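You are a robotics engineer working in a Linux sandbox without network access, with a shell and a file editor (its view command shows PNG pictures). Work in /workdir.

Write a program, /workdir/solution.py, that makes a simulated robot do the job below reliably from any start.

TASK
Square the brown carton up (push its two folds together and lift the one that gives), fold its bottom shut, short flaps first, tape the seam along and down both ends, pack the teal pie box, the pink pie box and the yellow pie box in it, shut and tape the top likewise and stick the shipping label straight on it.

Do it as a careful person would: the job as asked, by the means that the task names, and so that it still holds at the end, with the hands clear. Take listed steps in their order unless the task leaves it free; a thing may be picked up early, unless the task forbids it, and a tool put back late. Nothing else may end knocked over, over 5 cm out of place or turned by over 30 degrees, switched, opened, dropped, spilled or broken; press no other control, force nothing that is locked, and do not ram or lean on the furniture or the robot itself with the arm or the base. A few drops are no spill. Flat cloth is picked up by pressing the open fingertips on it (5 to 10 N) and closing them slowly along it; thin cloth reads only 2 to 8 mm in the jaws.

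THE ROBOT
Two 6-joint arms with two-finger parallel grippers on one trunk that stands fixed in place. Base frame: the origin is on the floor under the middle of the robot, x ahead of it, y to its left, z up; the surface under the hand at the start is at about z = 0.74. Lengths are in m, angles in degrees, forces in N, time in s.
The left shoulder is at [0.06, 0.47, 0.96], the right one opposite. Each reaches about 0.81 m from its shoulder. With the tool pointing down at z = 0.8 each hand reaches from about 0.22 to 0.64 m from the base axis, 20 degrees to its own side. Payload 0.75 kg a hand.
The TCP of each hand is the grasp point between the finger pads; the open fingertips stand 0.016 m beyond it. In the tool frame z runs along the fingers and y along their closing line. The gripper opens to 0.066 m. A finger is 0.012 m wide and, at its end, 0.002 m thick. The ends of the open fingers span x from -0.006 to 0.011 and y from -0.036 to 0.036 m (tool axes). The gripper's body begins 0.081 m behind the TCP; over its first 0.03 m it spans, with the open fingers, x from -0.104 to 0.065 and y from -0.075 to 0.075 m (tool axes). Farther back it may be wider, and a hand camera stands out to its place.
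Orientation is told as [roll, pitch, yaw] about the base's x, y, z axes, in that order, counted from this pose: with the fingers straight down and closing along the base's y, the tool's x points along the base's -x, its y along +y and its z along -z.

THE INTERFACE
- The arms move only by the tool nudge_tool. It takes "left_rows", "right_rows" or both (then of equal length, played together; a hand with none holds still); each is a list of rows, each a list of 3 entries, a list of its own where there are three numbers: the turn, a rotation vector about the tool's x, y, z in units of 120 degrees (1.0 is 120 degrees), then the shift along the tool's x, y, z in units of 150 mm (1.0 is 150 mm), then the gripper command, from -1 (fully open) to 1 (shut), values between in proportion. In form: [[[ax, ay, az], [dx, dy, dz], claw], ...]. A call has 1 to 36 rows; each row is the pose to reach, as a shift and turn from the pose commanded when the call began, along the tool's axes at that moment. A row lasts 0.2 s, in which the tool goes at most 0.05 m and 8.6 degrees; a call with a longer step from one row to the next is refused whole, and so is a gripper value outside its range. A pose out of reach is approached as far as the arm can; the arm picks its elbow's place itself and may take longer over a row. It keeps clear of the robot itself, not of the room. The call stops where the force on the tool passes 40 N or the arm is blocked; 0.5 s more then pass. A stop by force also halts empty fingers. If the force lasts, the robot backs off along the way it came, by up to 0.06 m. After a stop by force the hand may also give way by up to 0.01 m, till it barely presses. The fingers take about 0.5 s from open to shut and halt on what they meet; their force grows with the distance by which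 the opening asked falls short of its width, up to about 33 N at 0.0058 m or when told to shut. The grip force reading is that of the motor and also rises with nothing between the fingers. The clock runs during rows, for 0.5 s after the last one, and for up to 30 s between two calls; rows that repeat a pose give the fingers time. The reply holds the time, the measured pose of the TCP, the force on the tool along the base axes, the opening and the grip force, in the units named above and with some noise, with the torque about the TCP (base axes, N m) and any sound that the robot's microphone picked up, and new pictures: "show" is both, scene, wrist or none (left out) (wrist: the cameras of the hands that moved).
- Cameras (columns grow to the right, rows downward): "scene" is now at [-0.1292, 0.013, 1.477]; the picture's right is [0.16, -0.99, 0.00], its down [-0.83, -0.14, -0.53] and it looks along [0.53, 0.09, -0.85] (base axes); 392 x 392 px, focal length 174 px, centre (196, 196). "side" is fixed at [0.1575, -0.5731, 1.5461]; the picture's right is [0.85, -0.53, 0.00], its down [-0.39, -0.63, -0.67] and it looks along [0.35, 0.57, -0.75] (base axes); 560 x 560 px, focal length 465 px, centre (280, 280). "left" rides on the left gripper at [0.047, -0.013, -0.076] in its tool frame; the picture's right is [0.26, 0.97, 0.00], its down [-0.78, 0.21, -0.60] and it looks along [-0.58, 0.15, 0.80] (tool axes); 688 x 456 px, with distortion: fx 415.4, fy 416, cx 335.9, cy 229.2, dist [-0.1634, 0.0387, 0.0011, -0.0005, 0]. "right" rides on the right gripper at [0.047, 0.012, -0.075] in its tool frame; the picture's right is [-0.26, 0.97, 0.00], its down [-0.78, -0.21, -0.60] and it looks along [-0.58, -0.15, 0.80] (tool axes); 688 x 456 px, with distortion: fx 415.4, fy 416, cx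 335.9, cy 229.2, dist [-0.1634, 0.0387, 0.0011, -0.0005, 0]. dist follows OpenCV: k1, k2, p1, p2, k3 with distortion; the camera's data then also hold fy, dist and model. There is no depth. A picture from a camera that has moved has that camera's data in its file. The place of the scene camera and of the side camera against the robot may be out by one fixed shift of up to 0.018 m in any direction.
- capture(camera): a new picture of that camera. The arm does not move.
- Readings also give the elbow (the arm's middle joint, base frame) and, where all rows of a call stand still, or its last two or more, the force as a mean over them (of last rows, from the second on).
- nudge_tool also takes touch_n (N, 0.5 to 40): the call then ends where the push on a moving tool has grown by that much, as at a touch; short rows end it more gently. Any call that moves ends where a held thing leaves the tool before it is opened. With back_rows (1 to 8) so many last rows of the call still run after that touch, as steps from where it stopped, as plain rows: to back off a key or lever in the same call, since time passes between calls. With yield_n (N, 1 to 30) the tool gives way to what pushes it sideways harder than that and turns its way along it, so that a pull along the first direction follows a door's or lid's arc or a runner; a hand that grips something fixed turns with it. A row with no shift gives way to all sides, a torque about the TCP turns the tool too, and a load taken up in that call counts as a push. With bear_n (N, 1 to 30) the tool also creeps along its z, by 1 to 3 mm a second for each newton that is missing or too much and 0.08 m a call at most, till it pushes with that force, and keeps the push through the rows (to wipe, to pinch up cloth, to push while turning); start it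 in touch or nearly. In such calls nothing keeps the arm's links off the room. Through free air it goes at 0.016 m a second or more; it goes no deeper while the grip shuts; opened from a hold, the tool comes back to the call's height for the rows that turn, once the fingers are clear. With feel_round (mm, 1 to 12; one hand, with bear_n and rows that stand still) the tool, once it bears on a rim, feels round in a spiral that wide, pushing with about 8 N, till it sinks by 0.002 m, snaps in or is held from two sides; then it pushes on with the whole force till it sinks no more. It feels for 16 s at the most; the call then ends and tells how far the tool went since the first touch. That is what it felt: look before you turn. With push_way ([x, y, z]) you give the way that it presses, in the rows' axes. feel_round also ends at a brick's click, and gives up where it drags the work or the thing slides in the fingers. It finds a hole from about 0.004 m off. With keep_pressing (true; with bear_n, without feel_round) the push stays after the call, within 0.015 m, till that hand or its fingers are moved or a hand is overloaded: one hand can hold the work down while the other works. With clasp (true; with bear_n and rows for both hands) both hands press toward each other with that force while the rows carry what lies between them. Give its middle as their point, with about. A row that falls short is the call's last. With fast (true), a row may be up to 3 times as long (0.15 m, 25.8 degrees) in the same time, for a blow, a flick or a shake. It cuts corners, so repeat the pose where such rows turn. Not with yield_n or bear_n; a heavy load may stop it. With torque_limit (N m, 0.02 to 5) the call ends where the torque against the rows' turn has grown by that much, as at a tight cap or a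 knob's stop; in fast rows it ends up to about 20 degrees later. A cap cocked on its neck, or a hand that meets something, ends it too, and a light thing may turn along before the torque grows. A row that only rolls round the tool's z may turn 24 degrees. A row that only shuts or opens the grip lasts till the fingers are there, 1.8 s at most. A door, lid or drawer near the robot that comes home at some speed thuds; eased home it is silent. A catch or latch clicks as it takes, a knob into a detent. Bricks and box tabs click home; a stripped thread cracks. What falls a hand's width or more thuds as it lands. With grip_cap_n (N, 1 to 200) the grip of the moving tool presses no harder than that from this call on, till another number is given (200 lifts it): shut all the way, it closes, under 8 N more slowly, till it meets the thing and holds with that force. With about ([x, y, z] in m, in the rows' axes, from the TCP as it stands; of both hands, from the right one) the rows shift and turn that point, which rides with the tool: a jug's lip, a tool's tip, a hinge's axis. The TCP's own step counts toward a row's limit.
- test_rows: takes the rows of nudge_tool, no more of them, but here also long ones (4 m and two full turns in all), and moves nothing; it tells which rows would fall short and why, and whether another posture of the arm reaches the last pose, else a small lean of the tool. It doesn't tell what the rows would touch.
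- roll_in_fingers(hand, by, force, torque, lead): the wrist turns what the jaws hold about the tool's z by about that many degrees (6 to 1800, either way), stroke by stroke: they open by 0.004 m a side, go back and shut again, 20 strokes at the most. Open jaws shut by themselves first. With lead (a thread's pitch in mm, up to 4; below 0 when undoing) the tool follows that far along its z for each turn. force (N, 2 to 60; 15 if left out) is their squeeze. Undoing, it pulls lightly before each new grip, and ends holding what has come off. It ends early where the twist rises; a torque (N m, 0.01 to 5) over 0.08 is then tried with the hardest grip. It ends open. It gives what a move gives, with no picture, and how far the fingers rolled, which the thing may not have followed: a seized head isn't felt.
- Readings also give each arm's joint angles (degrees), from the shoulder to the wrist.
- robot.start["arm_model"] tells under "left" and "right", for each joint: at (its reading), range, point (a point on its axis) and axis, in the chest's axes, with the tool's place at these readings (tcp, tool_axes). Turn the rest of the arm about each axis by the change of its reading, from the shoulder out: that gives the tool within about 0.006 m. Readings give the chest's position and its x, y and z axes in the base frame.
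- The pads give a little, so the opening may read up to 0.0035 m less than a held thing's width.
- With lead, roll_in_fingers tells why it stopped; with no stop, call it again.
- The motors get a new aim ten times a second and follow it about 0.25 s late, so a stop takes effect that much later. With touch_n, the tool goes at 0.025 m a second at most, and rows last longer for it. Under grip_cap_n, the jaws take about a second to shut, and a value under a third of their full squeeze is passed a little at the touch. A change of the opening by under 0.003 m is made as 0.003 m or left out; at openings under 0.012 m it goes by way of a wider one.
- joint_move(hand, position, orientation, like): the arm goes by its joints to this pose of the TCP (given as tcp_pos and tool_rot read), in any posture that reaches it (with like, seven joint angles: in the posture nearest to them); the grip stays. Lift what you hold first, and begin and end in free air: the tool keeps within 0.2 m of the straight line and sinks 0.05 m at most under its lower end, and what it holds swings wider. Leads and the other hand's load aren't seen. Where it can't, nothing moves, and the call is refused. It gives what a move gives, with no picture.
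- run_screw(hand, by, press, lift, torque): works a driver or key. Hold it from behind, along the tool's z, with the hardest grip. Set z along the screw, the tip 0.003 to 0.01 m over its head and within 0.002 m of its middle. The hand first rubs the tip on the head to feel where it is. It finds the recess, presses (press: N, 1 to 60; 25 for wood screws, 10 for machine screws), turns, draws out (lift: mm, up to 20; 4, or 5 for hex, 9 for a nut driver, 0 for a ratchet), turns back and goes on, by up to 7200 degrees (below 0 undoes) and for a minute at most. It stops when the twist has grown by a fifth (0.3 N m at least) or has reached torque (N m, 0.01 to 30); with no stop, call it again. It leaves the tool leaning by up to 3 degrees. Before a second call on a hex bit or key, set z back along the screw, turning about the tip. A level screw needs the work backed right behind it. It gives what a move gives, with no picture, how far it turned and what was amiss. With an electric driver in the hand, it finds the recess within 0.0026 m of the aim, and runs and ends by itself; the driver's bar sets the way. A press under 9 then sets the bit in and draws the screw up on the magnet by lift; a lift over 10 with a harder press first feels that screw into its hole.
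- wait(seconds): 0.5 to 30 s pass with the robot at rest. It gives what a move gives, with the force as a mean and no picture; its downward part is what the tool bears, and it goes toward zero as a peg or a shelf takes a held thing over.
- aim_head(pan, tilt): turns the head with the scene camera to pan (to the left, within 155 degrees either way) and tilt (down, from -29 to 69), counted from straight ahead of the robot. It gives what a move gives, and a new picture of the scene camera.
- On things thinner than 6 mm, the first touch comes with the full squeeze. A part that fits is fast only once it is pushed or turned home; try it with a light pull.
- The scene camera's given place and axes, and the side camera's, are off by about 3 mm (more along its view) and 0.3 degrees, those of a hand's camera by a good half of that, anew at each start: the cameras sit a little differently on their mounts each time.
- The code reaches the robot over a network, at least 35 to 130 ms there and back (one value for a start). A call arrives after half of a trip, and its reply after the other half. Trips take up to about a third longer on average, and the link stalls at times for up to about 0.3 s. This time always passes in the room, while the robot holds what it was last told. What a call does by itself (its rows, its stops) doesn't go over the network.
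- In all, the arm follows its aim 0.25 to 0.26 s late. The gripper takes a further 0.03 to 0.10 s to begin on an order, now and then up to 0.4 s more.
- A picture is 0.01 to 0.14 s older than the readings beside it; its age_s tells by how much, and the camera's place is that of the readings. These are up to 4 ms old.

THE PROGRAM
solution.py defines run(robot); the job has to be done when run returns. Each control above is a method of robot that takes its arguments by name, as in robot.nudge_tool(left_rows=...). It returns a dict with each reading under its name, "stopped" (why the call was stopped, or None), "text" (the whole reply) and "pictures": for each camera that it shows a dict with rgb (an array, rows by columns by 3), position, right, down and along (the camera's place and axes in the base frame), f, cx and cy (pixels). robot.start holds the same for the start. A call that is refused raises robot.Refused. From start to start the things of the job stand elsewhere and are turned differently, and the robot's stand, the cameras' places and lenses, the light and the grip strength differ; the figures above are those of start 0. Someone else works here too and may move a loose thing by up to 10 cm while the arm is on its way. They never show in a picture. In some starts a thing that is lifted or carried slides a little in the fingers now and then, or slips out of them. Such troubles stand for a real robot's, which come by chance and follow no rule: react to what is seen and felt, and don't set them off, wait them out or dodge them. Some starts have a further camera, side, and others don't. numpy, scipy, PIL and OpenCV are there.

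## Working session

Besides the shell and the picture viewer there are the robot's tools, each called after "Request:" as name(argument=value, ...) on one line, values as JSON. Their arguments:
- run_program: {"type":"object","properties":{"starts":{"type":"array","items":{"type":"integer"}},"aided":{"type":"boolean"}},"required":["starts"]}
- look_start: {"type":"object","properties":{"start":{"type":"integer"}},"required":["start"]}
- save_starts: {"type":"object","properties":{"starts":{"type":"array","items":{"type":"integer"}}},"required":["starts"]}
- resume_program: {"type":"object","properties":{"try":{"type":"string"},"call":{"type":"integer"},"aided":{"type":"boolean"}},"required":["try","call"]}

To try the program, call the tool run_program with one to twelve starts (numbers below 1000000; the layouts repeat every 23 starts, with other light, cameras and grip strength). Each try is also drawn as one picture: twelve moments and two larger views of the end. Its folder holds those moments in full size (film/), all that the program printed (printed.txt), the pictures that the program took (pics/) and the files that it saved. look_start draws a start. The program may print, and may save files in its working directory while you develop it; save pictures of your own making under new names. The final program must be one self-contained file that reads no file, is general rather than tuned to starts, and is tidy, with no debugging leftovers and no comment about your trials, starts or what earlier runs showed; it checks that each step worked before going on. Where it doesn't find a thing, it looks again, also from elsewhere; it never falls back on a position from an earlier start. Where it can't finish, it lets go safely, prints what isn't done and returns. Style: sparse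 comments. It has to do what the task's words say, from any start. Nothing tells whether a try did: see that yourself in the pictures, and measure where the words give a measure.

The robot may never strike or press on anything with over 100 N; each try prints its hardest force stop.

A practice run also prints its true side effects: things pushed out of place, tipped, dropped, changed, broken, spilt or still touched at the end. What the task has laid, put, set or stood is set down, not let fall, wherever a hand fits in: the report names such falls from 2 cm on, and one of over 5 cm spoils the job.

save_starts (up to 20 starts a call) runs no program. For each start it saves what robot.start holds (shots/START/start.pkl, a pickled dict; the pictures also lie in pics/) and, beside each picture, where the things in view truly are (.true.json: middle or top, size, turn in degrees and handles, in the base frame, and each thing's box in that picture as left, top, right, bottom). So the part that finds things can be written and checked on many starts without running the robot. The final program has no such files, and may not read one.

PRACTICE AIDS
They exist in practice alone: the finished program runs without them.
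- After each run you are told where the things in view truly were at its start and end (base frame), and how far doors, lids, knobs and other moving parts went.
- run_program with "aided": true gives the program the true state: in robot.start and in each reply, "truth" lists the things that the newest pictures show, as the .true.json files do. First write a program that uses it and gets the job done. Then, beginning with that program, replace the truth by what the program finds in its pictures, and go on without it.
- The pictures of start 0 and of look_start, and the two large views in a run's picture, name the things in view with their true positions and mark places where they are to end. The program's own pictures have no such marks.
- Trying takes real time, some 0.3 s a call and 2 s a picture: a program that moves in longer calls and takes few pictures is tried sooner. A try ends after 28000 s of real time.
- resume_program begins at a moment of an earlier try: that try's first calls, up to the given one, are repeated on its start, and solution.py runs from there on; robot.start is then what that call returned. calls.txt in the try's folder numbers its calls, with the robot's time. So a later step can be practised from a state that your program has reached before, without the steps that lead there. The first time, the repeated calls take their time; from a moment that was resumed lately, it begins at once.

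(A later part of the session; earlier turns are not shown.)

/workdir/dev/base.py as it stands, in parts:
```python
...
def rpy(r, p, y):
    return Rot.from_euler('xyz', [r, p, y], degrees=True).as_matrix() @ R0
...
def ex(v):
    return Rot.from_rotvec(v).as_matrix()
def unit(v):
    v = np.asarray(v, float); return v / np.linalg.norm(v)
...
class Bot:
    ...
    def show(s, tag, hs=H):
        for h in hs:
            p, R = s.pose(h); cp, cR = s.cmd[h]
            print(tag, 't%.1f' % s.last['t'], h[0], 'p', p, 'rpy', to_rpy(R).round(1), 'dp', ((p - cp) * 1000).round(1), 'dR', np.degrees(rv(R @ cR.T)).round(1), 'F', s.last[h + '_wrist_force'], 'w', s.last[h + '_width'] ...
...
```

Request:
run_program(starts=[21,22], aided=true)

```text
start 21: the program ran to its end; ended at 83 s after 59 calls; force stops 0; side effects: none; picture: runs/005_start21/film.png
truly, at the start (base frame, m): brown carton middle [0.465, -0.065, 0.742], turned -90.0 degrees; pie box middle [0.43, 0.125, 0.762], turned 0.0 degrees; brown carton inside top [0.42, -0.065, 0.818], turned -90.0 degrees; pie box middle [0.43, 0.205, 0.762], turned 0.0 degrees; pie box middle [0.43, 0.285, 0.762], turned 0.0 degrees; shipping label middle [0.62, 0.16, 0.815], turned -90.0 degrees; brown carton left bottom flap middle [0.38, -0.035, 0.748], turned to 0.0 degrees (shut 90.0, open 0.0); brown carton front bottom flap middle [0.376, -0.065, 0.742], turned to 0.0 degrees (shut 90.0, open 0.0); brown carton left wall middle [0.465, -0.035, 0.748], turned to 2.0 degrees (shut 90.0, open 0.0); brown carton back bottom flap middle [0.376, -0.215, 0.751], turned to 0.0 degrees (shut 90.0, open 0.0); brown carton back wall middle [0.465, -0.215, 0.751], turned to 178.0 degrees (shut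 90.0, open 0.0); brown carton left top flap middle [0.55, -0.035, 0.748], turned to 0.0 degrees (shut 90.0, open 0.0); brown carton front top flap middle [0.554, -0.065, 0.742], turned to 0.0 degrees (shut 90.0, open 0.0); order tray middle [0.43, 0.205, 0.745], turned -90.0 degrees; brown carton back top flap middle [0.554, -0.215, 0.751], turned to 0.0 degrees (shut 90.0, open 0.0); label feeder middle [0.646, 0.16, 0.777], turned -90.0 degrees
truly, at the end (base frame, m): brown carton middle [0.465, -0.065, 0.742], turned -90.0 degrees; pie box middle [0.43, 0.125, 0.762], turned 0.0 degrees; brown carton inside top [0.42, -0.065, 0.818], turned -90.0 degrees; pie box middle [0.43, 0.205, 0.762], turned 0.0 degrees; pie box middle [0.43, 0.285, 0.762], turned 0.0 degrees; shipping label middle [0.62, 0.16, 0.815], turned -90.0 degrees; red tape gun middle [0.499, -0.47, 0.773], turned 0.0 degrees; tool tray middle [0.5, -0.47, 0.745], turned -90.0 degrees; brown carton right wall middle [0.465, -0.245, 0.744], turned to 2.0 degrees (shut 90.0, open 0.0); brown carton right bottom flap middle [0.38, -0.245, 0.744], turned to -0.0 degrees (shut 90.0, open 0.0); brown carton back wall middle [0.465, -0.215, 0.751], turned to 178.0 degrees (shut 90.0, open 0.0); order tray middle [0.43, 0.205, 0.745], turned -90.0 degrees; brown carton back bottom flap middle [0.376, -0.215, 0.751], turned to 0.0 degrees (shut 90.0, open 0.0); brown carton back top flap middle [0.554, -0.215, 0.751], turned to 0.0 degrees (shut 90.0, open 0.0)
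truly, parts that move: brown carton left bottom flap turns from 90 (shut) to 0 (open) degrees: 0 at the start, 0 to 0 on the way, 0 at the end; brown carton front bottom flap turns from 90 (shut) to 0 (open) degrees: 0 at the start, 0 to 0 on the way, 0 at the end; brown carton left wall turns from 90 (shut) to 0 (open) degrees: 2 at the start, 2 to 2 on the way, 2 at the end; brown carton back bottom flap turns from 90 (shut) to 0 (open) degrees: 0 at the start, 0 to 0 on the way, 0 at the end; brown carton back wall turns from 90 (shut) to 0 (open) degrees: 178 at the start, 178 to 178 on the way, 178 at the end; brown carton left top flap turns from 90 (shut) to 0 (open) degrees: 0 at the start, 0 to 0 on the way, 0 at the end; brown carton front top flap turns from 90 (shut) to 0 (open) degrees: 0 at the start, 0 to 0 on the way, 0 at the end; brown carton back top flap turns from 90 (shut) to 0 (open) degrees: 0 at the start, 0 to 0 on the way, 0 at the end
15  0.9411] rpy [ 0.8  5.7 85.8] dp [-2.5  0.8  1.7] dR [ 0.5 -0.   0.4] F [-7.1, -6.1, -2.0] w 0.0661 g 0.0 q [35.3, 20.0, 0.0, 85.8, -4.0, 78.5, -49.6] 
v t50.5 r p [ 0.3073 -0.322   1.0002] rpy [-32.3  12.8 103.2] dp [-1.8 -0.9 -2.3] dR [ 0.4  0.1 -0.1] F [4.0, 4.2, 2.8] w 0.0661 g 0.0 q [50.0, -25.7, 0.0, 133.5, -34.4, 56.5, -41.7] 
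v t52.4 r p [ 0.3068 -0.1965  0.974 ] rpy [-33.4  28.   91.1] dp [-0.4 -1.   1.5] dR [ 0.2 -0.   0.2] F [-1.8, -7.0, -1.1] w 0.0661 g 0.1 q [68.8, 8.5, 0.0, 106.5, -41.9, 80.1, -17.6] 
v t55.8 r p [ 0.3929 -0.2274  0.9762] rpy [26.   9.9 32.5] dp [-1.5 -1.2  2. ] dR [ 0.4 -0.3  0.1] F [-7.3, -3.2, -1.5] w 0.0661 g 0.1 q [24.5, 19.2, 0.0, 84.4, 24.4, 90.0, -8.6] 
v t59.4 r p [ 0.3122 -0.3123  0.9191] rpy [-40.8   7.4 101.2] dp [ 1.2 -0.5 -0.3] dR [ 0.1  0.1 -0.2] F [4.4, 4.4, -1.4] w 0.0661 g 0.1 q [51.5, -17.7, 0.0, 148.2, -59.8, 35.1, -6.0] 
v t64.6 r p [ 0.4371 -0.2744  0.965 ] rpy [59.6 40.4  0.5] dp [-0.6  2.2  3.6] dR [ 0.4 -0.6  0.5] F [1.1, -0.1, 2.5] w 0.0661 g 0.1 q [3.1, 27.1, 0.0, 94.6, 61.3, 92.5, 8.5] 
v t66.8 r p [ 0.3722 -0.163   0.9277] rpy [26.9 15.4 -3.2] dp [-5.4 -2.1 -9.1] dR [-0.2  1.6  0.2] F [1.4, 1.3, -4.4] w 0.0661 g 0.1 q [31.1, 16.8, 0.0, 98.9, 34.1, 64.7, 23.0] 
v t69.0 r p [ 0.3955 -0.2089  1.0592] rpy [ 35.4  37.7 -32.7] dp [ 0.9 -0.4 -6.6] dR [0.1 0.6 0.2] F [6.7, 2.6, -0.3] w 0.0661 g 0.1 q [17.1, 4.1, 0.0, 98.8, 51.5, 74.8, 48.9] 
v t71.1 r p [ 0.4173 -0.141   1.0756] rpy [17.4 29.  -7.2] dp [ 0.5 -0.7  1.2] dR [ 0.5  0.1 -0.1] F [-13.7, -7.0, -6.3] w 0.0661 g 0.1 q [30.3, 34.6, 0.0, 42.0, 34.1, 111.9, 52.6] 
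v t73.5 r p [ 0.3396 -0.1031  0.9293] rpy [ 35.    9.9 -43. ] dp [ 2.  -0.9 -3.3] dR [-0.2  0.6 -0.4] F [4.8, 5.4, -1.8] w 0.0661 g 0.1 q [49.9, 6.3, 0.0, 116.2, 16.9, 22.7, 82.4] 
v t77.3 r p [ 0.5028 -0.3667  0.9761] rpy [ -54.9   50.7 -179.8] dp [-4.2  2.3 -2.3] dR [ 0.2 -0.   0.3] F [-7.0, 1.8, 0.9] w 0.0661 g 0.1 q [-9.7, 13.3, 0.0, 115.9, 84.0, 62.5, 89.6] 
v t79.3 r p [ 0.3446 -0.2319  0.9667] rpy [ 39.1  66.  -96.7] dp [ 79.7 -62.8   3. ] dR [12.8 17.9  1.6] F [7.5, 2.2, -4.9] w 0.0661 g 0.1 q [38.2, -11.8, 0.0, 153.8, 174.3, 33.7, -12.0] 
{'brown carton front bottom flap', 'brown carton right bottom flap', 'brown carton left wall', 'brown carton back bottom flap', 'tool tray', 'brown carton', 'pie box', 'brown carton back top flap', 'red tape gun', 'shipping label', 'brown carton left bottom flap', 'brown carton back wall', 'brown carton front top flap', 'brown carton inside'}

start 22: the program ran to its end; ended at 83 s after 59 calls; force stops 0; side effects: none; picture: runs/005_start22/film.png
truly, at the start (base frame, m): brown carton middle [0.465, -0.065, 0.742], turned -90.0 degrees; pie box middle [0.43, 0.125, 0.762], turned 0.0 degrees; brown carton inside top [0.42, -0.065, 0.818], turned -90.0 degrees; pie box middle [0.43, 0.205, 0.762], turned 0.0 degrees; pie box middle [0.43, 0.285, 0.762], turned 0.0 degrees; shipping label middle [0.62, 0.16, 0.815], turned -90.0 degrees; order tray middle [0.43, 0.205, 0.745], turned -90.0 degrees; brown carton left bottom flap middle [0.38, -0.035, 0.748], turned to 0.0 degrees (shut 90.0, open 0.0); brown carton front bottom flap middle [0.376, -0.065, 0.742], turned to 0.0 degrees (shut 90.0, open 0.0); brown carton back bottom flap middle [0.376, -0.215, 0.751], turned to 0.0 degrees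 (shut 90.0, open 0.0); brown carton left wall middle [0.465, -0.035, 0.748], turned to 2.0 degrees (shut 90.0, open 0.0); brown carton right bottom flap middle [0.38, -0.245, 0.744], turned to -0.0 degrees (shut 90.0, open 0.0); brown carton back wall middle [0.465, -0.215, 0.751], turned to 178.0 degrees (shut 90.0, open 0.0); brown carton right wall middle [0.465, -0.245, 0.744], turned to 2.0 degrees (shut 90.0, open 0.0); label feeder middle [0.646, 0.16, 0.777], turned -90.0 degrees; brown carton left top flap middle [0.55, -0.035, 0.748], turned to 0.0 degrees (shut 90.0, open 0.0)
truly, at the end (base frame, m): pie box middle [0.43, 0.125, 0.762], turned 0.0 degrees; brown carton inside top [0.42, -0.065, 0.818], turned -90.0 degrees; pie box middle [0.43, 0.205, 0.762], turned 0.0 degrees; pie box middle [0.43, 0.285, 0.762], turned 0.0 degrees; shipping label middle [0.62, 0.16, 0.815], turned -90.0 degrees; red tape gun middle [0.499, -0.47, 0.773], turned 0.0 degrees; tool tray middle [0.5, -0.47, 0.745], turned -90.0 degrees; brown carton right wall middle [0.465, -0.245, 0.744], turned to 2.0 degrees (shut 90.0, open 0.0); brown carton right bottom flap middle [0.38, -0.245, 0.744], turned to -0.0 degrees (shut 90.0, open 0.0); brown carton right top flap middle [0.55, -0.245, 0.744], turned to -0.0 degrees (shut 90.0, open 0.0); brown carton back wall middle [0.465, -0.215, 0.751], turned to 178.0 degrees (shut 90.0, open 0.0); order tray middle [0.43, 0.205, 0.745], turned -90.0 degrees; brown carton back bottom flap middle [0.376, -0.215, 0.751], turned to 0.0 degrees (shut 90.0, open 0.0); brown carton back top flap middle [0.554, -0.215, 0.751], turned to 0.0 degrees (shut 90.0, open 0.0)
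truly, parts that move: brown carton left bottom flap turns from 90 (shut) to 0 (open) degrees: 0 at the start, 0 to 0 on the way, 0 at the end; brown carton front bottom flap turns from 90 (shut) to 0 (open) degrees: 0 at the start, 0 to 0 on the way, 0 at the end; brown carton back bottom flap turns from 90 (shut) to 0 (open) degrees: 0 at the start, 0 to 0 on the way, 0 at the end; brown carton left wall turns from 90 (shut) to 0 (open) degrees: 2 at the start, 2 to 2 on the way, 2 at the end; brown carton right bottom flap turns from 90 (shut) to 0 (open) degrees: -0 at the start, -0 to -0 on the way, -0 at the end; brown carton back wall turns from 90 (shut) to 0 (open) degrees: 178 at the start, 178 to 178 on the way, 178 at the end; brown carton right wall turns from 90 (shut) to 0 (open) degrees: 2 at the start, 2 to 2 on the way, 2 at the end; brown carton left top flap turns from 90 (shut) to 0 (open) degrees: 0 at the start, 0 to 0 on the way, 0 at the end
[ 1.   5.9 86. ] dp [-2.1  0.   0.4] dR [0.4 0.2 0.6] F [-6.1, -4.6, -2.1] w 0.0661 g 0.0 q [35.2, 20.2, 0.0, 85.8, -4.0, 78.6, -49.9] 
v t50.6 r p [ 0.3104 -0.3205  1.0026] rpy [-32.2  12.8 102.9] dp [1.3 0.6 0.1] dR [ 0.3  0.2 -0.5] F [4.5, 4.8, 2.2] w 0.0661 g 0.1 q [49.6, -25.0, 0.0, 132.4, -34.1, 56.8, -42.1] 
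v t52.4 r p [ 0.307  -0.2003  0.9727] rpy [-33.2  27.8  90.9] dp [-0.2 -4.8  0.2] dR [ 0.4  0.1 -0.1] F [-1.9, -6.8, -0.8] w 0.0661 g 0.0 q [68.5, 8.0, 0.0, 107.3, -41.7, 79.8, -17.4] 
v t55.8 r p [ 0.3928 -0.2265  0.9748] rpy [26.3 10.2 32.5] dp [-1.6 -0.3  0.6] dR [0.5 0.1 0.1] F [-7.8, -4.0, -0.7] w 0.0661 g 0.0 q [24.5, 19.5, 0.0, 84.4, 24.7, 90.0, -8.7] 
v t59.4 r p [ 0.3132 -0.3111  0.9189] rpy [-40.9   7.4 101.2] dp [ 2.2  0.7 -0.5] dR [ 0.1 -0.  -0.1] F [3.4, 5.5, -0.8] w 0.0661 g 0.1 q [51.5, -17.4, 0.0, 148.0, -60.2, 35.0, -5.6] 
v t64.7 r p [ 0.4375 -0.2753  0.965 ] rpy [60.1 40.4  0.9] dp [-0.2  1.3  3.6] dR [ 0.8 -0.6  0.6] F [0.4, 0.2, 1.9] w 0.0661 g 0.1 q [2.9, 27.3, 0.0, 94.6, 61.5, 92.8, 8.2] 
v t66.9 r p [ 0.3728 -0.1614  0.9275] rpy [26.7 15.5 -3.3] dp [-4.8 -0.5 -9.3] dR [-0.4  1.7  0.1] F [1.9, 1.1, -2.8] w 0.0661 g 0.1 q [31.3, 17.3, 0.0, 98.3, 33.9, 65.0, 23.4] 
v t69.2 r p [ 0.3959 -0.2094  1.0606] rpy [ 35.3  37.7 -32.7] dp [ 1.3 -0.9 -5.2] dR [-0.   0.7  0.3] F [7.0, 2.6, -0.6] w 0.0661 g 0.1 q [17.0, 4.2, 0.0, 98.4, 51.3, 75.2, 49.1] 
v t71.2 r p [ 0.4163 -0.1408  1.0759] rpy [17.3 29.3 -7.3] dp [-0.5 -0.5  1.5] dR [ 0.5  0.5 -0.2] F [-12.0, -7.1, -4.6] w 0.0661 g 0.2 q [30.3, 34.7, 0.0, 42.0, 34.2, 112.0, 52.9] 
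v t73.6 r p [ 0.3378 -0.1019  0.9283] rpy [ 35.    9.8 -42.5] dp [ 0.2  0.3 -4.3] dR [-0.2  0.5  0.1] F [6.2, 7.0, -1.8] w 0.0661 g 0.1 q [50.2, 6.4, 0.0, 116.3, 17.1, 22.5, 81.9] 
v t77.5 r p [ 0.5032 -0.3672  0.9762] rpy [-55.6  50.5 179.7] dp [-3.8  1.8 -2.2] dR [0.7 0.2 0.3] F [-4.0, 1.3, 1.7] w 0.0661 g 0.2 q [-9.9, 13.5, 0.0, 115.7, 84.0, 63.0, 89.8] 
v t79.5 r p [ 0.3425 -0.2335  0.9674] rpy [ 38.4  66.  -97.7] dp [ 77.6 -64.4   3.7] dR [12.9 18.2  1.3] F [5.2, 3.6, -2.1] w 0.0661 g 0.0 q [38.5, -12.6, 0.0, 154.1, 175.0, 32.9, -12.2] 
{'brown carton back wall', 'pie box', 'red tape gun', 'brown carton back bottom flap', 'brown carton back top flap', 'brown carton right top flap', 'brown carton front bottom flap', 'brown carton left bottom flap', 'brown carton right wall', 'brown carton right bottom flap', 'brown carton left wall', 'brown carton front top flap', 'shipping label', 'brown carton inside'}
```

```bash
cd /workdir; ls runs/005_start21; cat > dev/vis.py <<'E'
class Cam:
    """Pinhole camera with OpenCV distortion; R's columns are right, down, along."""
    def __init__(s, pic):
        s.p = np.array(pic['position'], float)
        u, _, vt = np.linalg.svd(np.column_stack([pic['right'], pic['down'], pic['along']])); s.R = u @ vt
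        s.f = np.array([pic['f'], pic.get('fy', pic['f'])]); s.c = np.array([pic['cx'], pic['cy']]) - 0.5
        s.d = np.array(pic['dist'], float) if pic.get('dist') is not None else np.zeros(5)
        s.rgb = pic['rgb']
    def pix(s, X):
        z = np.maximum(X[..., 2:], 1e-3); x = X[..., :2] / z
        r2 = np.minimum((x ** 2).sum(-1, keepdims=True), 2.0); k1, k2, p1, p2, k3 = s.d
        a, b = x[..., :1], x[..., 1:]
        t = np.concatenate([2 * p1 * a * b + p2 * (r2 + 2 * a * a), p1 * (r2 + 2 * b * b) + 2 * p2 * a * b], -1)
        return (x * (1 + r2 * (k1 + r2 * (k2 + r2 * k3))) + t) * s.f + s.c
    def proj(s, P):
        return s.pix((np.asarray(P, float) - s.p) @ s.R)
    def ray(s, uv):
        uv = np.asarray(uv, float); x = (uv - s.c) / s.f
        for _ in range(12):
            x = x + (uv - s.pix(np.concatenate([x, np.ones_like(x[..., :1])], -1))) / s.f
        return np.concatenate([x, np.ones_like(x[..., :1])], -1) @ s.R.T
    def on(s, uv, z):
        r = s.ray(uv); return s.p + r * ((z - s.p[2]) / r[..., 2:])
def bil(img, uv):
    m = uv.astype(np.float32); sh = m.shape[:-1]; m = m.reshape(-1, m.shape[-2], 2)
    o = cv2.remap(img, m[..., 0], m[..., 1], cv2.INTER_LINEAR, borderMode=cv2.BORDER_REPLICATE)
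    return o.reshape(sh + img.shape[2:])
E
cat > dev/cal1.py <<'E'
import sys
for f in ('base','kin','vis'): exec(open(f'dev/{f}.py').read())
from scipy.optimize import least_squares
def flat_edges():
    # (a, b, outward normal)
    E=[]
    for sg in (-1,1):
        E.append(([0.465+sg*0.1265,-0.315,0.7515],[0.465+sg*0.1265,-0.115,0.7515],[sg,0,0]))
        E.append(([0.465+sg*0.1265,-0.10,0.742],[0.465+sg*0.1265,0.035,0.742],[sg,0,0]))
    E.append(([0.42,0.04,0.744],[0.51,0.04,0.744],[0,1,0]))
    E.append(([0.42,-0.32,0.749],[0.51,-0.32,0.749],[0,-1,0]))
    return E
def fit(c,show=None):
    im=cv2.GaussianBlur(c.rgb.astype(np.float32),(0,0),1.0)+4
    br=(im[...,0]-im[...,2])/im.sum(-1); dark=(im.max(-1)<48).astype(np.float32); dark=cv2.dilate(dark,np.ones((7,7)))
    P=[];T=[];N=[]
    for a,b,n in flat_edges():
        a,b=np.array(a),np.array(b)
        for t in np.linspace(0,1,20): P.append(a+(b-a)*t); T.append(unit(b-a)); N.append(n)
    P,T,N=map(np.array,(P,T,N)); p0,Rr=c.p.copy(),c.R.copy(); x=np.zeros(6)
    def st(x): c.p=p0+x[:3]; c.R=ex(x[3:])@Rr
    for W in (60,40,25,12,6,4,4):
        st(x); u=c.proj(P); t=c.proj(P+T*0.002)-u; n=np.c_[-t[:,1],t[:,0]]; n/=np.linalg.norm(n,axis=1)[:,None]
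        n*=np.sign(((c.proj(P+N*0.002)-u)*n).sum(1))[:,None]
        k=np.arange(-W-2,W+2.1,0.5); S=u[:,None]+n[:,None]*k[None,:,None]
        v=bil(br,S); g=v[:,:-8]-v[:,8:]; g*=(bil(dark,S)[:,4:-4]<0.1)
        g*=((S[:,4:-4]>3)&(S[:,4:-4]<[684,452])).all(-1)
        i=g.argmax(1); ok=g.max(1)>0.06; m=u+n*k[4:-4][i][:,None]
        def res(x):
            st(x); return np.r_[((c.proj(P[ok])-m[ok])*n[ok]).sum(1), x[:3]/(0.003 if W>20 else 0.03), x[3:]/0.3]
        x=least_squares(res,x,loss='soft_l1',f_scale=max(W/8,0.7),x_scale=[.01]*3+[.03]*3).x
    r=res(x)[:-6]; cnt=ok.reshape(-1,20).sum(1)
    if show is not None:
        v=c.rgb.copy()
        for q in c.proj(P): cv2.circle(v,tuple(int(round(z)) for z in q),1,(0,255,0),-1)
        show.append(v)
    return x,np.median(abs(r)),cnt
if __name__=='__main__':
  for run in sys.argv[1:]:
    am,tr,log=pickle.load(open(run+'/cal.pkl','rb')); show=[]; out=[]
    for h,rd,pic,cmd in log:
        c=Cam(pic); p0,Rr=c.p.copy(),c.R.copy(); x,e,cnt=fit(c,show)
        tp=np.array(rd[h+'_tcp_pos']); tR=rpy(*rd[h+'_tool_rot'])
        tt=c.p+c.R@Rr.T@(tp-p0)
        print(h[0],np.round(rd[h+'_joint angles']).astype(int)[[0,1,3,4,5,6]],'dtcp',((tt-tp)*1000).round(1),'rot',np.degrees(x[3:]).round(1),'intool',np.degrees(tR.T@x[3:]).round(1),(tR.T@(tt-tp)*1000).round(1),'e%.2f'%e,cnt)
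        out.append((h,rd,tt,ex(x[3:])@tR,e,cnt))
    pickle.dump((am,out),open(run+'/fit.pkl','wb'))
    cv2.imwrite('/tmp/m.png',cv2.resize(np.vstack([np.hstack(show[i:i+4]) for i in range(0,28,4)]),None,fx=.5,fy=.5,interpolation=cv2.INTER_AREA)[...,::-1])
E
python3 dev/cal1.py runs/005_start22 runs/005_start21
```

```text
cal.pkl
calls.txt
film
film.png
pics
printed.txt
solution.py
l [  48   32   70  -13   42 -112] dtcp [-13.8   3.2   1.8] rot [ 0.5 -2.   1.8] intool [ 0.6  2.6 -0.5] [-10.3  -3.5  -9.3] e0.04 [19 19 19 17  1  1]
l [ 73  46  46 -54  77 -90] dtcp [21.1  0.9 13.9] rot [-0.3  4.   2.5] intool [ 2.4 -3.7 -1.6] [23.5  2.6  9. ] e0.06 [20 15 20 19  0  0]
l [ 78  36  63 -58  79 -68] dtcp [ 0.1  3.7 -1.6] rot [-0.6 -1.   2.6] intool [ 1.5  1.5 -2. ] [ 0.1 -3.9  1.2] e0.48 [19 17 10 20 14  3]
l [ 92  38  89 -83  87 -33] dtcp [ 7.5 19.3  1.4] rot [-3.2 -0.9  0.9] intool [ 0.1  1.  -3.2] [  8.9 -17.4   7. ] e0.48 [12 19 20 20 17 20]
l [ 70  32  81 -46  64 -29] dtcp [ 0.1  2.8 -4.8] rot [-0.2 -1.6  2.7] intool [-0.4  2.2 -2.3] [ 0.6 -3.9  3.8] e0.49 [12 10 20 20 20 20]
l [41 33 69 36 78  2] dtcp [ 5.1 14.8  2.8] rot [0.8 2.7 0.3] intool [ 0.7  2.1 -1.7] [  3.6  11.  -10.9] e0.35 [10 20 20 19  0 17]
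l [52 29 81 31 54 20] dtcp [56.8  0.6 62.4] rot [ 0.5 17.5 -0.3] intool [ 4.6 14.6 -8.6] [-55.9 -17.3 -60.9] e0.33 [19 19 20 19  0  0]
l [43 44 49 37 83 25] dtcp [ -4.1 -63.1  -2.3] rot [1.3 0.3 0.3] intool [-1.1  0.3 -0.8] [-16.  -50.9  33.9] e0.36 [20 10 20 10  3  0]
l [60 43 47  7 85 27] dtcp [ 3.7  6.9 -4. ] rot [0.9 0.7 1.8] intool [-0.5  0.8 -2. ] [0.7 8.3 2.7] e0.50 [ 4 19 20 15  4  7]
l [62 30 88 21 21 66] dtcp [ 2.3  8.  -8.9] rot [-0.1  1.4  0.6] intool [-0.3  0.5 -1.4] [-5.2 10.8  1.9] e0.47 [ 9  6 13 20 18 19]
l [39 14 92 66 34 88] dtcp [-13.3  -3.6  -0.6] rot [ 0.3  0.2 -0.7] intool [-0.7 -0.2  0.2] [ 2.4 13.6  0.3] e0.03 [19 20 19 20 20 20]
l [ 49  44  42  22  53 135] dtcp [-4.6 -0.3 -2.9] rot [1.6 1.1 0.5] intool [-0.4 -1.8 -0.8] [-1.7  5.   1.3] e0.49 [12 20 19 20 20 20]
l [ 86  46  51 -36  58 138] dtcp [ 8.5 12.3  0.3] rot [-0.5  0.8  2.3] intool [-0.4 -0.8 -2.3] [-14.4   3.8  -1. ] e0.40 [ 0  9 19 20 20 19]
l [ 85  53  34 -39  64 151] dtcp [ 7.2 13.5  0.2] rot [-0.7  1.   2. ] intool [-0.3 -0.7 -2.2] [-15.2   0.3  -1.6] e0.34 [ 7 13 20 20 20 13]
r [ 53  23  60 -30 107 -64] dtcp [-11.2   1.5  -5.6] rot [-1.  -1.9  2.7] intool [ 2.7  1.4 -1.7] [-7.1 10.4  1.2] e0.02 [14 19 20 20 20 20]
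r [ 38   4 118 -26  38 -63] dtcp [ 0.2 -0.6 -0.9] rot [-1.4 -0.9  3.4] intool [ 0.9  0.1 -3.7] [0.4 0.5 0.9] e0.01 [11 20 13  0 20  0]
r [ 35  20  86  -4  79 -50] dtcp [ 1.1  0.5 -1.9] rot [-0.7 -0.7  3.4] intool [ 1.1  0.7 -3.3] [-0.7 -1.1  1.9] e0.02 [ 8 20 12 17 20  0]
r [ 50 -25 132 -34  57 -42] dtcp [ 1.8  6.5 -0. ] rot [-2.3 -1.1  3.1] intool [ 1.2  0.5 -3.8] [-5.8 -3.4  0.6] e0.12 [ 5 20 19 20 20 20]
r [ 68   8 107 -42  80 -17] dtcp [3.7 8.1 1.7] rot [-2.1  0.2  2.9] intool [ 1.1  0.3 -3.4] [-6.3 -6.1 -2.3] e0.47 [ 8  3 20 20 20  0]
r [24 20 84 25 90 -9] dtcp [-4.1  2.4 -7.5] rot [-0.3 -2.7  3.1] intool [ 2.3 -0.7 -3.4] [0.8 0.4 8.8] e0.44 [19 13 13 20 20 16]
r [ 52 -17 148 -60  35  -6] dtcp [ 2.9 10.8  4.2] rot [-2.8 -0.5  3.3] intool [ 0.4  0.  -4.3] [-9.4 -7.3 -0.9] e0.43 [13 20 17 20 20  0]
r [ 3 27 95 62 93  8] dtcp [-0.6 -2.7 -6.6] rot [-0.1 -2.1  2.2] intool [ 1.6  0.3 -2.6] [-3.8 -6.1  0.3] e0.02 [15 20 12 20 20  0]
r [31 17 98 34 65 23] dtcp [-24.  -13.  -49.9] rot [ -1.2 -12.5   3.7] intool [ 1.5 -9.7 -8.8] [  9.1 -37.2  42. ] e0.98 [16 10 13 18  1  5]
r [17  4 98 51 75 49] dtcp [-12.1  -0.6 -11.6] rot [-0.8 -4.5  2.6] intool [ 0.2 -1.6 -5. ] [  0.7 -14.5   8.4] e0.24 [ 3 19 19 20 20 20]
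r [ 30  35  42  34 112  53] dtcp [-5.3 -0.9 -5.8] rot [ 0.1 -2.7  2.4] intool [ 0.8 -1.9 -3. ] [ 1.7 -3.8  6.8] e0.04 [20 20 20 20 20  1]
r [ 50   6 116  17  22  82] dtcp [ 2.3  4.  -1.6] rot [-2.1 -1.6  3.3] intool [ 1.  -0.3 -4.1] [0.7 2.7 4. ] e0.45 [ 5 11 19 15 20  0]
r [-10  14 116  84  63  90] dtcp [-0.2  9.  -4.6] rot [-2.7 -1.3  2.4] intool [ 0.2 -2.2 -3.1] [-3.7 -2.8  8.9] e0.48 [18 20 11 20 20 20]
r [ 38 -13 154 175  33 -12] dtcp [-0.7  7.1 -3.2] rot [-2.6 -2.1  2.7] intool [ 1.5  0.2 -4. ] [-0.1 -6.   4.9] e0.46 [ 8  4 11 20 20 20]
l [  48   32   71  -13   42 -111] dtcp [-8.7 11.   0.9] rot [-1.9  0.8  2.1] intool [-0.5  0.  -2.9] [ -3.8 -10.4  -8.6] e0.01 [19 18 19 16  0  9]
l [ 73  45  47 -54  76 -90] dtcp [17.  -0.5  3.9] rot [-1.1  6.2  2. ] intool [ 1.9 -6.  -2. ] [12.9  2.6 11.5] e0.03 [19 14 20 18  0  0]
l [ 78  36  63 -58  79 -68] dtcp [45.9  8.5 31.4] rot [-0.9 12.1  2.1] intool [  5.5 -10.9  -1. ] [50.5 11.4 21.9] e0.33 [19 18  9 19 11  0]
l [ 93  38  89 -83  87 -33] dtcp [-18.3  -0.1 209.8] rot [ 0.8 19.9  4.2] intool [ 11.  -17.1  -0.2] [192.2  72.9 -45.7] e0.10 [ 0  0 19 20 20  0]
l [ 70  32  82 -46  63 -28] dtcp [ -2.8   7.1 -11.4] rot [-1.4  1.3  3.2] intool [ 1.9  0.2 -3.2] [  0.9 -11.7   7.1] e0.49 [13 11 20 19  2 20]
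l [41 33 70 36 77  2] dtcp [ 5.2 10.1  7.6] rot [-2.3  3.   1.4] intool [ 3.6  0.4 -1.8] [  1.2   4.9 -12.7] e0.02 [13 20 20 18  0 20]
l [52 30 80 31 54 20] dtcp [46.  -2.1 53.7] rot [-2.  14.8  1.5] intool [ 6.  10.8 -8.5] [-46.  -18.2 -50.6] e0.41 [18 19 20 19  0  0]
l [43 44 49 37 83 25] dtcp [18.3 11.4 15.7] rot [-1.9  5.9  0.9] intool [ 3.8  4.1 -2.9] [-10.1   3.  -24.5] e0.06 [20 20 19 20  0  8]
l [60 43 48  8 85 27] dtcp [ 2.5  4.4 -0.7] rot [-1.6  2.9  1.7] intool [ 2.9  1.3 -2. ] [ 0.3  5.1 -0.1] e0.49 [ 6 19 20 14  2 10]
l [62 30 88 22 21 66] dtcp [ 7.9 11.1 -4.9] rot [-2.   2.5  2.3] intool [ 1.2  0.8 -3.7] [-11.4   8.7  -2. ] e0.39 [ 3  6 12 20 19 17]
l [39 14 93 66 34 88] dtcp [-3.3  3.1  5.8] rot [-1.9  1.2  1.3] intool [ 0.7  1.4 -2.1] [ 3.8  1.6 -6.1] e0.30 [19 20 19 20 20 20]
l [ 49  43  43  22  53 135] dtcp [-6.8  3.4  2.9] rot [-1.   1.4  0.9] intool [-0.3  0.7 -1.7] [-0.1  5.8 -5.7] e0.47 [13 20 13 20 20 20]
l [ 86  45  52 -36  57 138] dtcp [11.1 15.6 -0.8] rot [-1.2  3.8  2.2] intool [-1.9  1.4 -3.9] [-18.4   5.6  -0.3] e0.44 [ 0  3 14 20 20 20]
l [ 85  52  35 -39  63 152] dtcp [11.2  9.8 -1.4] rot [-0.7  4.   2.2] intool [-2.9  0.1 -3.7] [-14.4  -2.1   3.5] e0.43 [ 0  3 19 20 20 13]
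r [ 53  23  60 -30 107 -63] dtcp [-16.7   3.1  -8.5] rot [ 2.8 -2.1  0.2] intool [ 2.6 -1.9  1.5] [-11.2  15.3   1.5] e0.07 [14 19 20 20 20 20]
r [ 39   5 117 -26  39 -62] dtcp [-4.3  1.1  1.7] rot [ 3.  0. -1.] intool [ 1.1 -1.9  2.3] [-2.5  2.1 -3.5] e0.07 [10 20 12 10 20  0]
r [ 35  20  86  -4  78 -50] dtcp [-2.5  2.6  0.1] rot [ 2.6 -0.5 -1.3] intool [ 0.2 -2.6  1.3] [-2.4  2.7 -0.3] e0.04 [ 6 16 13 19 20  0]
r [ 50 -26 134 -34  56 -42] dtcp [-6.   8.9  1. ] rot [ 2.5  0.6 -0.2] intool [-0.1 -2.1  1.6] [-9.5  1.5 -4.7] e0.06 [ 8 20 19 20 20 20]
r [ 69   8 106 -42  80 -18] dtcp [-5.1 -6.9  5.4] rot [3.1 2.8 0.5] intool [-2.1 -3.6  0.3] [ 8.6  3.5 -4.2] e0.40 [ 8  1 20 20 20  0]
r [24 19 84 24 90 -9] dtcp [-5.4  5.6 -1.7] rot [ 1.8 -2.1 -2. ] intool [-0.7 -3.3  0.6] [1.2 6.  5. ] e0.48 [20 19 13 20 20 16]
r [ 52 -18 148 -60  35  -6] dtcp [-7.3 11.1 -0.1] rot [ 2.1  1.6 -0.6] intool [-1.2 -1.5  1.9] [-12.2   2.9  -4.4] e0.44 [10 19 18 19 20  0]
r [ 3 27 95 61 92  8] dtcp [ 2.8 -3.4  0.1] rot [ 0.3 -0.5 -2.9] intool [-2.1 -2.   0.6] [-2.1 -0.2 -3.9] e0.07 [15 20 14 20 20  1]
r [31 17 99 34 65 23] dtcp [-24.6 -12.3 -44.8] rot [  1.4 -11.6  -2. ] intool [ -2.5 -10.9  -4. ] [ 11.1 -34.5  38. ] e1.02 [17  7 13 17  6  6]
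r [17  4 99 52 75 49] dtcp [-9.8  0.3 -0.8] rot [ 1.6 -2.4 -2.7] intool [-3.7 -1.3 -0.3] [ 6.1 -7.5  1.8] e0.05 [ 1 20 19 20 20 20]
r [ 30  35  42  34 112  53] dtcp [-6.2 -0.6  1.6] rot [ 2.7 -1.  -1.6] intool [-3.2 -0.7 -0.2] [ 6.1 -1.8  1.1] e0.04 [17 20 20 20 20  1]
r [ 50   6 116  17  23  82] dtcp [0.9 6.9 3.5] rot [ 1.6 -0.1 -2.3] intool [-1.6 -0.3  2.3] [4.6 6.2 1. ] e0.29 [ 0 13 19 13 20  0]
r [-10  13 116  84  62  90] dtcp [ -0.6 -15.1  -1.4] rot [ 0.4  0.2 -3.3] intool [-2.3  1.8  1.5] [ -1.5   9.  -12.2] e0.06 [18 19 11 19 20  0]
r [ 38 -12 154 174  34 -12] dtcp [-2.5 -2.9 -4.5] rot [-0.5  2.6 -1.7] intool [-0.6 -2.5  1.8] [-5.4 -1.  -2.2] e0.38 [ 8  3  8 20 20 16]
```

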